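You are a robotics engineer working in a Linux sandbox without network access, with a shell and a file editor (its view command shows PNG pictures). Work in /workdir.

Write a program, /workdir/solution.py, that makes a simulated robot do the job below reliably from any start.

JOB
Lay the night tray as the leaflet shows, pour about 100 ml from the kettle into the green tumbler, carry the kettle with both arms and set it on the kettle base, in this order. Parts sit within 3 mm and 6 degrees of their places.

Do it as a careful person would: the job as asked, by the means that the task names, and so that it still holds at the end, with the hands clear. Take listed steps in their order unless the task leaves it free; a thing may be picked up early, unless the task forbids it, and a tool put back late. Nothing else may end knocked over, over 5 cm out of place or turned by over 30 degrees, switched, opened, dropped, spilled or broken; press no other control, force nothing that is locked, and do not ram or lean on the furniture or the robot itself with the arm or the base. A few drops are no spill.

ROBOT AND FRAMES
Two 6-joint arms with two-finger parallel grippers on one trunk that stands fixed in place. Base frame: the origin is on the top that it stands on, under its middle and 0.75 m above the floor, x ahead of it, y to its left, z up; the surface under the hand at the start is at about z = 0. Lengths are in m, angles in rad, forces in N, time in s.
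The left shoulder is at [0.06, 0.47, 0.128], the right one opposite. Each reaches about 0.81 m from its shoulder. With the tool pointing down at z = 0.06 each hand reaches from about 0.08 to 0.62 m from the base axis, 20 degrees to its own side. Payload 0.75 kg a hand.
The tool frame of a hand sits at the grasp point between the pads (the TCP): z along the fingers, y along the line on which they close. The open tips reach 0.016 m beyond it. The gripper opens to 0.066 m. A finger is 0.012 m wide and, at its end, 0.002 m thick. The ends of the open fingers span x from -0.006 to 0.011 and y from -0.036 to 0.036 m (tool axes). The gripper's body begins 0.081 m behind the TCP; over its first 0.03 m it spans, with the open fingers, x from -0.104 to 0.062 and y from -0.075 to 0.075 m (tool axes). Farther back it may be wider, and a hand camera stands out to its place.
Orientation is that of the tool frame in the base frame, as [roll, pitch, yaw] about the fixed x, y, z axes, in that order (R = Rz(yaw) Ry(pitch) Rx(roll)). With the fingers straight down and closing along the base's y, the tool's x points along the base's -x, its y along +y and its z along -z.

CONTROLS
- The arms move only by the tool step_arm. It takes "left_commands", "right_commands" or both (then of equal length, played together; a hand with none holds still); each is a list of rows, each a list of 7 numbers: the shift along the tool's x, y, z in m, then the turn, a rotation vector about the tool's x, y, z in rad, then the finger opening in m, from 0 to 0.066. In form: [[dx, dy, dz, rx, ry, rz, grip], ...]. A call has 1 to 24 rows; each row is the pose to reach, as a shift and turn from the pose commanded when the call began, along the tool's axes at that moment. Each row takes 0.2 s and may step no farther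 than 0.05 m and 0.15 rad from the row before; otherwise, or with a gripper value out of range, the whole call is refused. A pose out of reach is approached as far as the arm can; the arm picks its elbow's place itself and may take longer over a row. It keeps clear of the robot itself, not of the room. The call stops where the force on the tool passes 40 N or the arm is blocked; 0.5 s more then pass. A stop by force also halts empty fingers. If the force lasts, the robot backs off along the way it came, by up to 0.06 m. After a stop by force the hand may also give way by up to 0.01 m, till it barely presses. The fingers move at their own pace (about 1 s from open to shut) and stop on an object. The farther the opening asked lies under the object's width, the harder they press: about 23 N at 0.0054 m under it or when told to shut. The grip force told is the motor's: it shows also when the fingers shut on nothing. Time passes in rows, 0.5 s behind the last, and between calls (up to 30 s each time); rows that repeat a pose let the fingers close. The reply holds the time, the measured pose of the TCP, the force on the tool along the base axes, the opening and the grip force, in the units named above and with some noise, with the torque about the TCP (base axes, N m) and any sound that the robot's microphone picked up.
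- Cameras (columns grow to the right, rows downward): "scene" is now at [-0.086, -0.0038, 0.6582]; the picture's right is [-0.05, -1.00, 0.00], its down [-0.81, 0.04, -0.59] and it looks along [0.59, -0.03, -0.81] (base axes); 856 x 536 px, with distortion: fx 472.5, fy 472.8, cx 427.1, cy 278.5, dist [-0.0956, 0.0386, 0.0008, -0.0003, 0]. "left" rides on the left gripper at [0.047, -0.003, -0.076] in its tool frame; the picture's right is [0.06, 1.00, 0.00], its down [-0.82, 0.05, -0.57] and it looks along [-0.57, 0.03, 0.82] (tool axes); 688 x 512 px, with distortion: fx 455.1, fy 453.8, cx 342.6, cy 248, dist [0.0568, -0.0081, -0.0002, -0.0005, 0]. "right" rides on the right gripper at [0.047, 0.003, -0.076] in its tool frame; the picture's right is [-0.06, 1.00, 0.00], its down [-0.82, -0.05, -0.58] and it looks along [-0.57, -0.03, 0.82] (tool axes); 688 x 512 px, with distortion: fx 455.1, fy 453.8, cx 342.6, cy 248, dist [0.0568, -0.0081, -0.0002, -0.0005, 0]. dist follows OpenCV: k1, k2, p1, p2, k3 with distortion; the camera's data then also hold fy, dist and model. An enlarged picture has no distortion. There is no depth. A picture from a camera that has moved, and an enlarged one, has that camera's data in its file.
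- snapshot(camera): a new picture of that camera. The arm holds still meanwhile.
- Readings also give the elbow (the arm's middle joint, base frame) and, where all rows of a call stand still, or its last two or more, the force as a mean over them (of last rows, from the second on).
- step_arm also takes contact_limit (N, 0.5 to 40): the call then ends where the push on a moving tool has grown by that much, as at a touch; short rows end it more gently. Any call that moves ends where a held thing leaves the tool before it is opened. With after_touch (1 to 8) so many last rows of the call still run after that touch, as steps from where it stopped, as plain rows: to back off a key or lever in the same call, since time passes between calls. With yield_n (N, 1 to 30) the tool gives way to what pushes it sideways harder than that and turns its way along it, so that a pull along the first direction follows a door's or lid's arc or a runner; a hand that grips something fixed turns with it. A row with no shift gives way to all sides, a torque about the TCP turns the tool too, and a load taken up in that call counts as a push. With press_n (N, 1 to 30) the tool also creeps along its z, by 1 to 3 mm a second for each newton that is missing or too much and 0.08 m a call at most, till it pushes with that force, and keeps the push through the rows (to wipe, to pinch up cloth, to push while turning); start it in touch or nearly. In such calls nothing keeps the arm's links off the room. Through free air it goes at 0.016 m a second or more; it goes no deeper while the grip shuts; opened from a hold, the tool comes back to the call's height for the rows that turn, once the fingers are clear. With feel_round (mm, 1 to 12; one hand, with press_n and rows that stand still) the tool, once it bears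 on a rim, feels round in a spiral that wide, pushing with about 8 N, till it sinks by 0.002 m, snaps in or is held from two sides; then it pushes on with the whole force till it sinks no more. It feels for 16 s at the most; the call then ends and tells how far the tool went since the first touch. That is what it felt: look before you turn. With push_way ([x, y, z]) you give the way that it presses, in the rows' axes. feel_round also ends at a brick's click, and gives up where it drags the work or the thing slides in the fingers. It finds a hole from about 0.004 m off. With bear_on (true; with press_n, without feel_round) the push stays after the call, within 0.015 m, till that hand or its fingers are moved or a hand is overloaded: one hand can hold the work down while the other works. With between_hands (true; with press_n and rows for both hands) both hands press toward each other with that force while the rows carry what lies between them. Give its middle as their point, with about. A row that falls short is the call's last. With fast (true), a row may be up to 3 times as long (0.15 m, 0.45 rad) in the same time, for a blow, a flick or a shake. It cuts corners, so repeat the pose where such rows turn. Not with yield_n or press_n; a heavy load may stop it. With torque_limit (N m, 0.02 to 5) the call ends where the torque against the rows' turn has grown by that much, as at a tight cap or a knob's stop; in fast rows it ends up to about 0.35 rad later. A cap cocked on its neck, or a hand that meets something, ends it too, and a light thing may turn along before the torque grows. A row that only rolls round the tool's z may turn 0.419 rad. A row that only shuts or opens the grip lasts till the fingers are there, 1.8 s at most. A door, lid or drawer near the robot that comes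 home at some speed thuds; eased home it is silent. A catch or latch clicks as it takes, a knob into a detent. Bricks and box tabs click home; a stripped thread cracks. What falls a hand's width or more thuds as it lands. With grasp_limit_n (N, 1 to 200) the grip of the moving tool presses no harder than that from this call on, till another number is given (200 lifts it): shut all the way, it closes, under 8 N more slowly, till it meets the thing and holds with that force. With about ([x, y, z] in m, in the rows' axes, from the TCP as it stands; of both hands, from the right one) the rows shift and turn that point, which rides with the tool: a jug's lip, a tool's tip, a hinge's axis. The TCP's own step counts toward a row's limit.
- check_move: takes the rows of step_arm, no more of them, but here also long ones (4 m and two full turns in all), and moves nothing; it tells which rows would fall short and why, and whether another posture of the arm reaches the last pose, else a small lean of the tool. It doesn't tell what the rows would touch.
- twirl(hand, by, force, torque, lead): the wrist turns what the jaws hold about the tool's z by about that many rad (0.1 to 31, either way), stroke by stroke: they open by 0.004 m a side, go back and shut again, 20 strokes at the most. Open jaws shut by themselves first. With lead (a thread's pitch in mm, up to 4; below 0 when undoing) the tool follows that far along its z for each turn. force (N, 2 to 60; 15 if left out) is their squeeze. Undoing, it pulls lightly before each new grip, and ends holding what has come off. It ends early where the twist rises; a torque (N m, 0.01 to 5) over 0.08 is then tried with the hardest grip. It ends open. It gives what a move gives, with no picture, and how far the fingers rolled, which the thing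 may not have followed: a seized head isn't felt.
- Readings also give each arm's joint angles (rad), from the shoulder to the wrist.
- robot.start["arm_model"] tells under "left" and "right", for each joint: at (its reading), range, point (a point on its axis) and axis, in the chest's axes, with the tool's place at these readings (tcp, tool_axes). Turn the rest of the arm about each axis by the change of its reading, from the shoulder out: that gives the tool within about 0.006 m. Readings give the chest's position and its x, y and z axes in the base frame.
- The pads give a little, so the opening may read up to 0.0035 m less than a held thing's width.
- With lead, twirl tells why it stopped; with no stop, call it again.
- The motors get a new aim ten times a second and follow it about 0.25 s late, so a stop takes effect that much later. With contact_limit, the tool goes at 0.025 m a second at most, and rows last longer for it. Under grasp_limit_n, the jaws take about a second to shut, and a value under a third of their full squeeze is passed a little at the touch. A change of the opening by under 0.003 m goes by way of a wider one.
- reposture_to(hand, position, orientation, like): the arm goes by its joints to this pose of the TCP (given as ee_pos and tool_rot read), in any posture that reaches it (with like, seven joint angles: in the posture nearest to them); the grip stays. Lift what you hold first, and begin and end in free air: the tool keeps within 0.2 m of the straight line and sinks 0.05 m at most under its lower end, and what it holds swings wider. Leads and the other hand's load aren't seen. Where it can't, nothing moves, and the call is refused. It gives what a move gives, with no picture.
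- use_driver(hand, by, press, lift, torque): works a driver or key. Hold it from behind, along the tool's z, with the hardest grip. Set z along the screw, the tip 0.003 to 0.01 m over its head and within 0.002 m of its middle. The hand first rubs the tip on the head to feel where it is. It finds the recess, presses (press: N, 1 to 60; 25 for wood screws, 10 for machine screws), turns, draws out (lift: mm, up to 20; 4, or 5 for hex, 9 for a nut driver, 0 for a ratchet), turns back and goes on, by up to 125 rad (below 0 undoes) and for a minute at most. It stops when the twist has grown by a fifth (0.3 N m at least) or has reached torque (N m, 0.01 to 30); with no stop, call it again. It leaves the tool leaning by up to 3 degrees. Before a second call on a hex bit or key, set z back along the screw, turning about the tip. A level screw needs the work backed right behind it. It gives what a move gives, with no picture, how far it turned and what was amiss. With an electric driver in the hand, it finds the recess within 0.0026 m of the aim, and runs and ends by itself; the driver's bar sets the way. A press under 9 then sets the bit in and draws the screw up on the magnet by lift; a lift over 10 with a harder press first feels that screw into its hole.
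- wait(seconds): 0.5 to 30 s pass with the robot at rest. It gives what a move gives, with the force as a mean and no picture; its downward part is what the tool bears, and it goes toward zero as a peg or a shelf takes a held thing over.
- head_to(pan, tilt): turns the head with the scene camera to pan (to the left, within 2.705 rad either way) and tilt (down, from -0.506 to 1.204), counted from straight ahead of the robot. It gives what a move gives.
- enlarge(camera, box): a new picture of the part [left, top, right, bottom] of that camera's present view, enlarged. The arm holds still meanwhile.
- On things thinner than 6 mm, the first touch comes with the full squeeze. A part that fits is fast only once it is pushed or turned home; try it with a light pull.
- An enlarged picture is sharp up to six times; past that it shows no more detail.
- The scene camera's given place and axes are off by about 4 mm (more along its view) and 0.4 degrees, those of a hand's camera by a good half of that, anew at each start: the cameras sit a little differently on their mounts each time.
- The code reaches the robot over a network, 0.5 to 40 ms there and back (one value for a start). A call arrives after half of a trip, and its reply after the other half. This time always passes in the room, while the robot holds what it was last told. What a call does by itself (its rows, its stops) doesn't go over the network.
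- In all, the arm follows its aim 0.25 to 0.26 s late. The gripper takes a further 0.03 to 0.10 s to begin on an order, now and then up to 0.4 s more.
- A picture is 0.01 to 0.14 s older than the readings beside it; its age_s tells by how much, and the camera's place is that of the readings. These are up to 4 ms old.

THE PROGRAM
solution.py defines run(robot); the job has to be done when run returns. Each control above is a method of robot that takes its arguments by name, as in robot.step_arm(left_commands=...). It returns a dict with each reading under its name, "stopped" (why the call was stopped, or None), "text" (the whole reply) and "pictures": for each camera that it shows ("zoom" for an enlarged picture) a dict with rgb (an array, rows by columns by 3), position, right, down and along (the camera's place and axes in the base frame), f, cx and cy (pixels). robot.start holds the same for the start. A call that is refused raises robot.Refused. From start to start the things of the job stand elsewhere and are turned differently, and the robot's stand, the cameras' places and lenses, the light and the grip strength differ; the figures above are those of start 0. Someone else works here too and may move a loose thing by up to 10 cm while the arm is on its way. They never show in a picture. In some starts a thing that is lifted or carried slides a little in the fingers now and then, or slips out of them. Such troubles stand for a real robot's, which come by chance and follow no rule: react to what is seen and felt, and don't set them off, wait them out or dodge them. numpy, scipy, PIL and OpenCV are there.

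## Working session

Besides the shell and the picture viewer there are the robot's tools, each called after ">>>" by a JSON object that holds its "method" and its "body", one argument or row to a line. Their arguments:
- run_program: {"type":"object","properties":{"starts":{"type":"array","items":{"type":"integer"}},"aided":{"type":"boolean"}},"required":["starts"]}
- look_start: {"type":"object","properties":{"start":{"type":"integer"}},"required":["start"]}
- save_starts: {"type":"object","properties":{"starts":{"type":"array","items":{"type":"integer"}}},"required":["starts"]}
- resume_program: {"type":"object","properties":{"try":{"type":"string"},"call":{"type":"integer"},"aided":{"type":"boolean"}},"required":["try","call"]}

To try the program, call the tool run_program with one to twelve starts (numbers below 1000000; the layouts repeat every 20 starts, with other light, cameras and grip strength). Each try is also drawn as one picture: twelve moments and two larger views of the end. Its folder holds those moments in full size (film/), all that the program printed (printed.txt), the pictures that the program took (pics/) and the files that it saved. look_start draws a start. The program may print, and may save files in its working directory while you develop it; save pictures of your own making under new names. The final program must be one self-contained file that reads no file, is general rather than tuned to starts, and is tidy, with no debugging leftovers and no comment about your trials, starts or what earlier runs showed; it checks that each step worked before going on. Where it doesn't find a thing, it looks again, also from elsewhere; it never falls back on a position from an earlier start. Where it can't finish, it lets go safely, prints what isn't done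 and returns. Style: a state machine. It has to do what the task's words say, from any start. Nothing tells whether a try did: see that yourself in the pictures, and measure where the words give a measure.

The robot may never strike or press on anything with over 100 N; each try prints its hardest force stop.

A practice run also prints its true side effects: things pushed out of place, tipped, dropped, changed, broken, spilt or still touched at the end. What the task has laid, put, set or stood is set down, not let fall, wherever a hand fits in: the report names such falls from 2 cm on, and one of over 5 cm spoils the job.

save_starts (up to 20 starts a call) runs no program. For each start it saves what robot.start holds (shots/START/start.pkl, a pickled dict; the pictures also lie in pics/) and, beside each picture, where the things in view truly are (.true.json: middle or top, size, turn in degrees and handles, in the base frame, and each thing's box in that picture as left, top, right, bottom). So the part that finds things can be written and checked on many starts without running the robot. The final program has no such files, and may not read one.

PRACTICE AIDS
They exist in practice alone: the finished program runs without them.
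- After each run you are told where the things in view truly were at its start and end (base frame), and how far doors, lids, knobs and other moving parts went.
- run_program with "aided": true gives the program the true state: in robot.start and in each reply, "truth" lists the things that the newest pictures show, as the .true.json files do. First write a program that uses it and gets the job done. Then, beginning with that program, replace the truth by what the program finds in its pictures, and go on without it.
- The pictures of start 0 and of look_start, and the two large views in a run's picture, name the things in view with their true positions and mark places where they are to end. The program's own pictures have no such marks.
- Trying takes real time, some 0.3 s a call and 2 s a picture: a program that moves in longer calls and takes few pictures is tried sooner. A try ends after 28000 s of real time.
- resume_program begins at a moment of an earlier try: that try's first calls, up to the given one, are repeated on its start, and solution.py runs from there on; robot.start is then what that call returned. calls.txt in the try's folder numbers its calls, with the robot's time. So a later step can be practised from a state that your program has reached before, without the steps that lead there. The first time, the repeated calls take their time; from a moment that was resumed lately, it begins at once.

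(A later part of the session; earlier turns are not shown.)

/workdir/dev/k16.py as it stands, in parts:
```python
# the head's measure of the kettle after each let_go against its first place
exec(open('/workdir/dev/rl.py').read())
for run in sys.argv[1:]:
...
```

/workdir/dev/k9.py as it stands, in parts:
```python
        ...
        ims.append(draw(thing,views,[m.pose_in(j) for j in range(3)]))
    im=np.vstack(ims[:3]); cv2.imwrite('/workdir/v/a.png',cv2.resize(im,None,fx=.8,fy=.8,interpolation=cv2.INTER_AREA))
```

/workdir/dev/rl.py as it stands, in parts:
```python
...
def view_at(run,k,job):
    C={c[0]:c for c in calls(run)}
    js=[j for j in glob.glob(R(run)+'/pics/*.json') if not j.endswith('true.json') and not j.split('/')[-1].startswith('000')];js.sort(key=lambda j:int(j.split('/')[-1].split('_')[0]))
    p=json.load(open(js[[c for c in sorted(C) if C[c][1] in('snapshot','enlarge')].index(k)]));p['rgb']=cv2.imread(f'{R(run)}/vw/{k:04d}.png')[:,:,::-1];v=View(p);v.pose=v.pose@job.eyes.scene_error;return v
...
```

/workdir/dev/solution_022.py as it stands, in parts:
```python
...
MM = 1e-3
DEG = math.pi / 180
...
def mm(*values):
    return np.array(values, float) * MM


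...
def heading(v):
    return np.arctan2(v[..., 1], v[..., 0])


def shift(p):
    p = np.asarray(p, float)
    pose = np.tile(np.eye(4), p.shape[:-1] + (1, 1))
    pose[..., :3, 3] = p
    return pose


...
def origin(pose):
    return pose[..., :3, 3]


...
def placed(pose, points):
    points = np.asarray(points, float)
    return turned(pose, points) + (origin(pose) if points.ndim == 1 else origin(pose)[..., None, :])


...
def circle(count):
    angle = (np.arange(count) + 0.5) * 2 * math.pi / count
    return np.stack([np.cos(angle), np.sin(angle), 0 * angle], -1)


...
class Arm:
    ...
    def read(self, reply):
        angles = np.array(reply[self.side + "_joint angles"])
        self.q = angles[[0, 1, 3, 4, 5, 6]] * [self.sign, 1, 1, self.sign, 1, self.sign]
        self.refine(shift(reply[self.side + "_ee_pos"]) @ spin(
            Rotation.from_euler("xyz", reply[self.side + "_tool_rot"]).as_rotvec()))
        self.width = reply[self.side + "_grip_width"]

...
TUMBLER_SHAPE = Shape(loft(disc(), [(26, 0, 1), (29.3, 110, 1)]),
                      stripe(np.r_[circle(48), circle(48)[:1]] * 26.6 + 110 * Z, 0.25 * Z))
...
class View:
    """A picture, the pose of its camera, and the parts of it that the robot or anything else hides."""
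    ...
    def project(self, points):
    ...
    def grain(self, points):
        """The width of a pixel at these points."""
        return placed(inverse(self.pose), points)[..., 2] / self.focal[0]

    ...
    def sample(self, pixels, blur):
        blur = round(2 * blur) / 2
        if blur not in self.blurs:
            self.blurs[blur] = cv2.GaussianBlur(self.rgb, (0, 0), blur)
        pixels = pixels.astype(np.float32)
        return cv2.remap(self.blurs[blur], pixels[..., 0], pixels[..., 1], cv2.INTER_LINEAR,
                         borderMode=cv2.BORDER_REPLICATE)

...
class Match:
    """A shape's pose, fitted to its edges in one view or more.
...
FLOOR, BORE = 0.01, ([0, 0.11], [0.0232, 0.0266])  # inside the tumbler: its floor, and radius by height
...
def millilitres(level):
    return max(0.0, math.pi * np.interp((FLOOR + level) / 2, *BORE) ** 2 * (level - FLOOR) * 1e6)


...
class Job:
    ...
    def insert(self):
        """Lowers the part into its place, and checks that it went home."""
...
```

View /workdir/runs/022_start103/film.png

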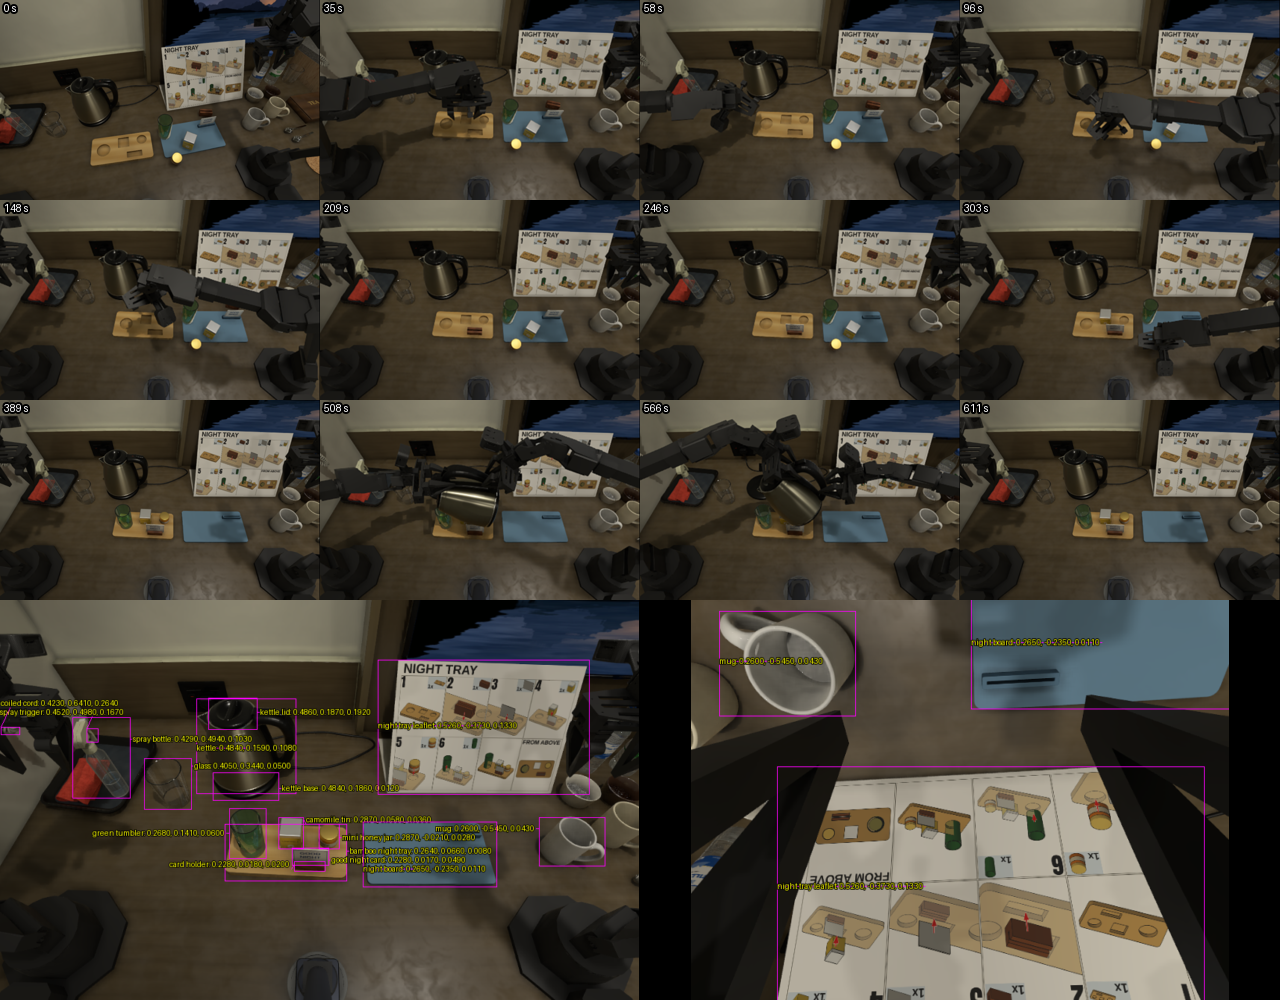

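```bash
cd /workdir; cat > dev/k18.py <<'EOF'
# independent look at the water: tray zooms before and after the pour (arms parked), with 70/100/130 ml marks
import sys,glob,json
sys.path.insert(0,'/workdir/dev')
exec(open('/workdir/dev/solution_022.py').read())
import importlib; D=importlib.import_module(sys.argv[2] if len(sys.argv)>2 else 'k17').D
from scipy.optimize import brentq
tiles=[]
for s,d in D.items():
    run=f'/workdir/runs/{sys.argv[1]}_start{s}'
    js=sorted([j for j in glob.glob(run+'/pics/*.json') if 'true' not in j],key=lambda j:int(j.split('/')[-1].split('_')[0]))
    trays=[js[k+1] for k in range(1,len(js)-1) if js[k].endswith('scene.json') and js[k+1].endswith('zoom.json')]
    num=lambda j:int(j.split('/')[-1].split('_')[0])
    def load(j):
        p=json.load(open(j));p['rgb']=cv2.imread(j[:-5]+'.png')[:,:,::-1];return View(p)
    gaps=np.diff([num(j) for j in trays]); k=max(range(len(gaps)),key=lambda k:gaps[k]+0*k)
    a,b=load(trays[k]),load(trays[-1])
    guess=shift(mm(*d[1],5))
    def fit(v):
        ms=[Match(TUMBLER_SHAPE,shift(mm(x,y,0))@guess,[v],([.006,.006,.002],.01),(.006,.004,.003,.002,.001),.016,np.eye(4)) for x in(-6,0,6) for y in(-6,0,6)]
        return max(ms,key=lambda m:m.quality).pose
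    pa,pb=fit(a),fit(b)
    def crop(v,p):
        c=v.project(placed(p,mm(0,0,55)));g=v.grain(origin(p));u=np.mgrid[-70:70:.4,-44:44:.4]*MM/g
        return v.sample(np.dstack([c[0]+u[1],c[1]+u[0]]),1.0),lambda pts:(v.project(pts)-c)*g/MM/.4+[110,175]
    (ia,_),(ib,to)=crop(a,pa),crop(b,pb)
    bl=lambda i:np.log(i[...,2]+4)-np.log(i[...,1]+4)
    diff=np.clip(128+(bl(ib)-bl(ia))*600,0,255).astype(np.uint8); diff=np.dstack(3*[cv2.GaussianBlur(diff,(0,0),2)])
    ang=heading(origin(pb)-origin(b.pose))+np.linspace(-80,80,41)*DEG; arc=np.c_[np.cos(ang),np.sin(ang),0*ang]
    for ml,col in((70,(255,0,0)),(100,(0,255,0)),(130,(0,0,255))):
        z=brentq(lambda z:millilitres(z)-ml,.011,.11); px=to(origin(pb)+arc*np.interp(z,*BORE)+z*Z)
        for u in px[::4]: cv2.circle(diff,tuple(np.int32(u)),2,col,-1)
    im=np.clip(ib[...,::-1]*110/ib.mean(),0,255).astype(np.uint8); t=np.hstack([im,diff]); cv2.putText(t,str(s),(4,22),0,.8,(0,255,255),2); tiles.append(t)
while len(tiles)%4: tiles.append(0*tiles[0])
cv2.imwrite('/workdir/v/a.png',np.vstack([np.hstack(tiles[k:k+4]) for k in range(0,len(tiles),4)]))
EOF
python dev/k18.py 022
```

```text
(no output)
```

View /workdir/v/a.png

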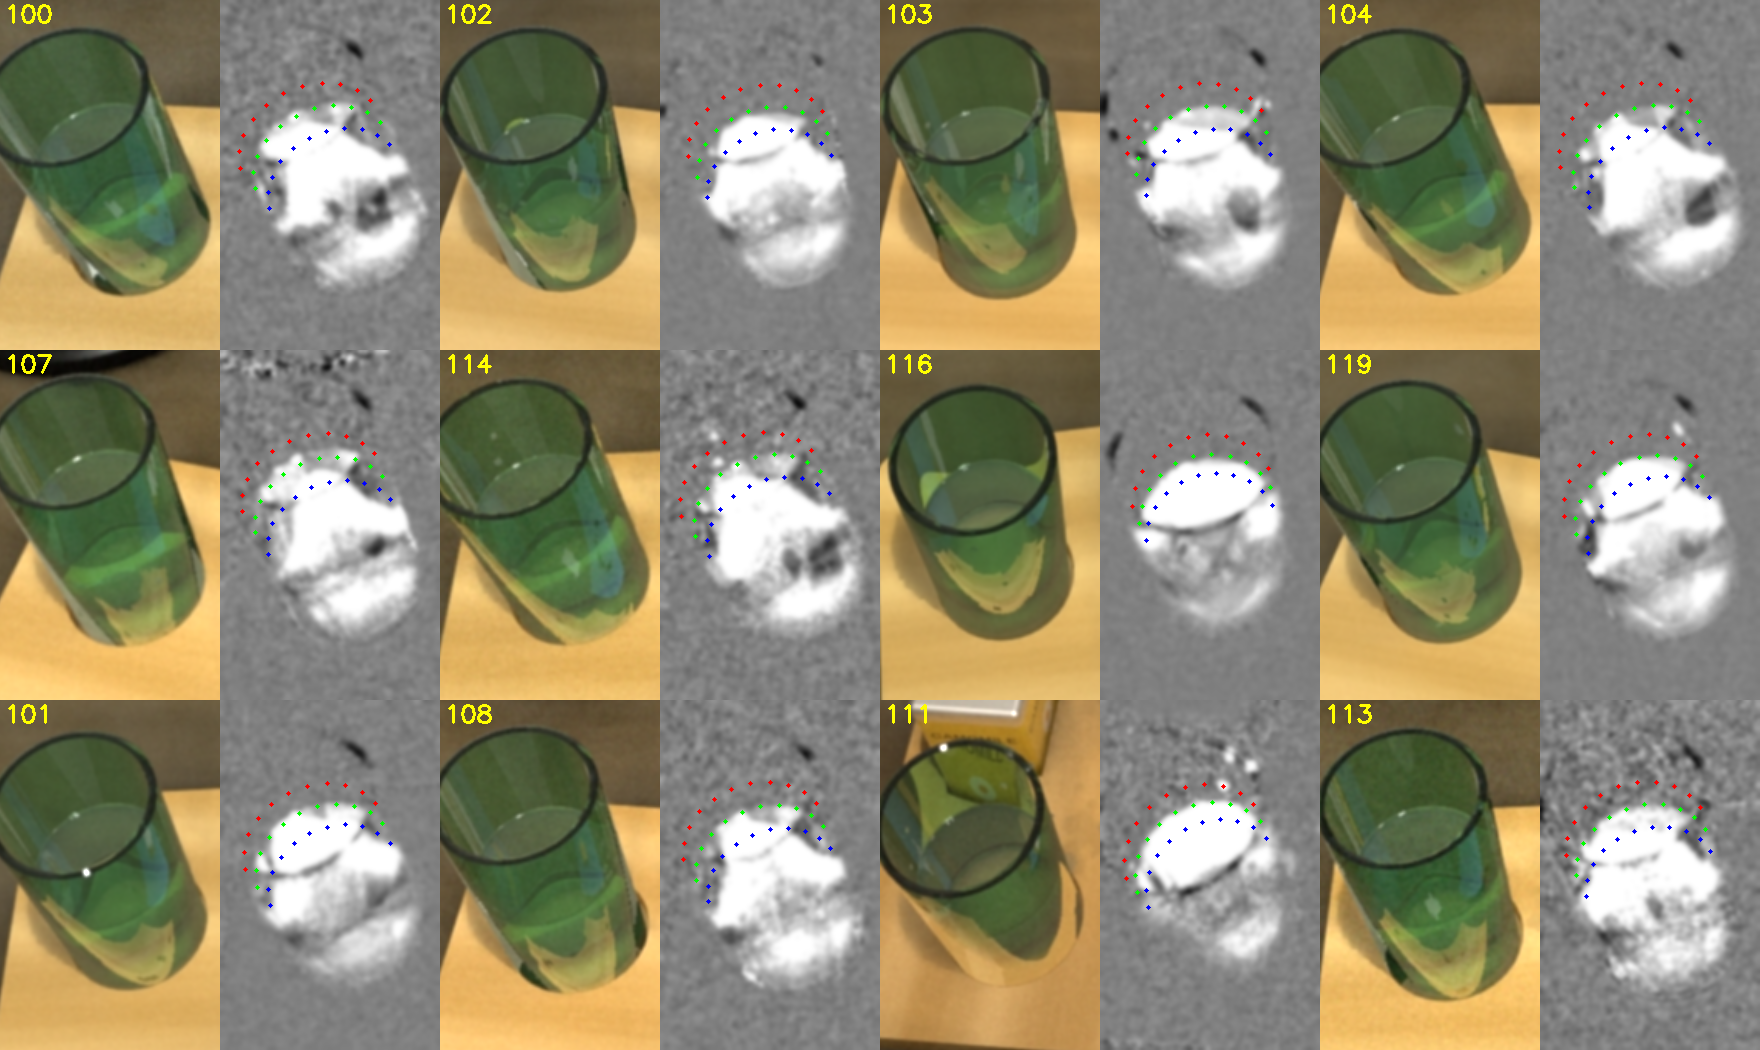

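```bash
cd /workdir
cmp solution.py dev/solution_022.py && echo unchanged; df -h /workdir | tail -1
```

```text
unchanged
/dev/vda        252G   13G   69G  16% /
```

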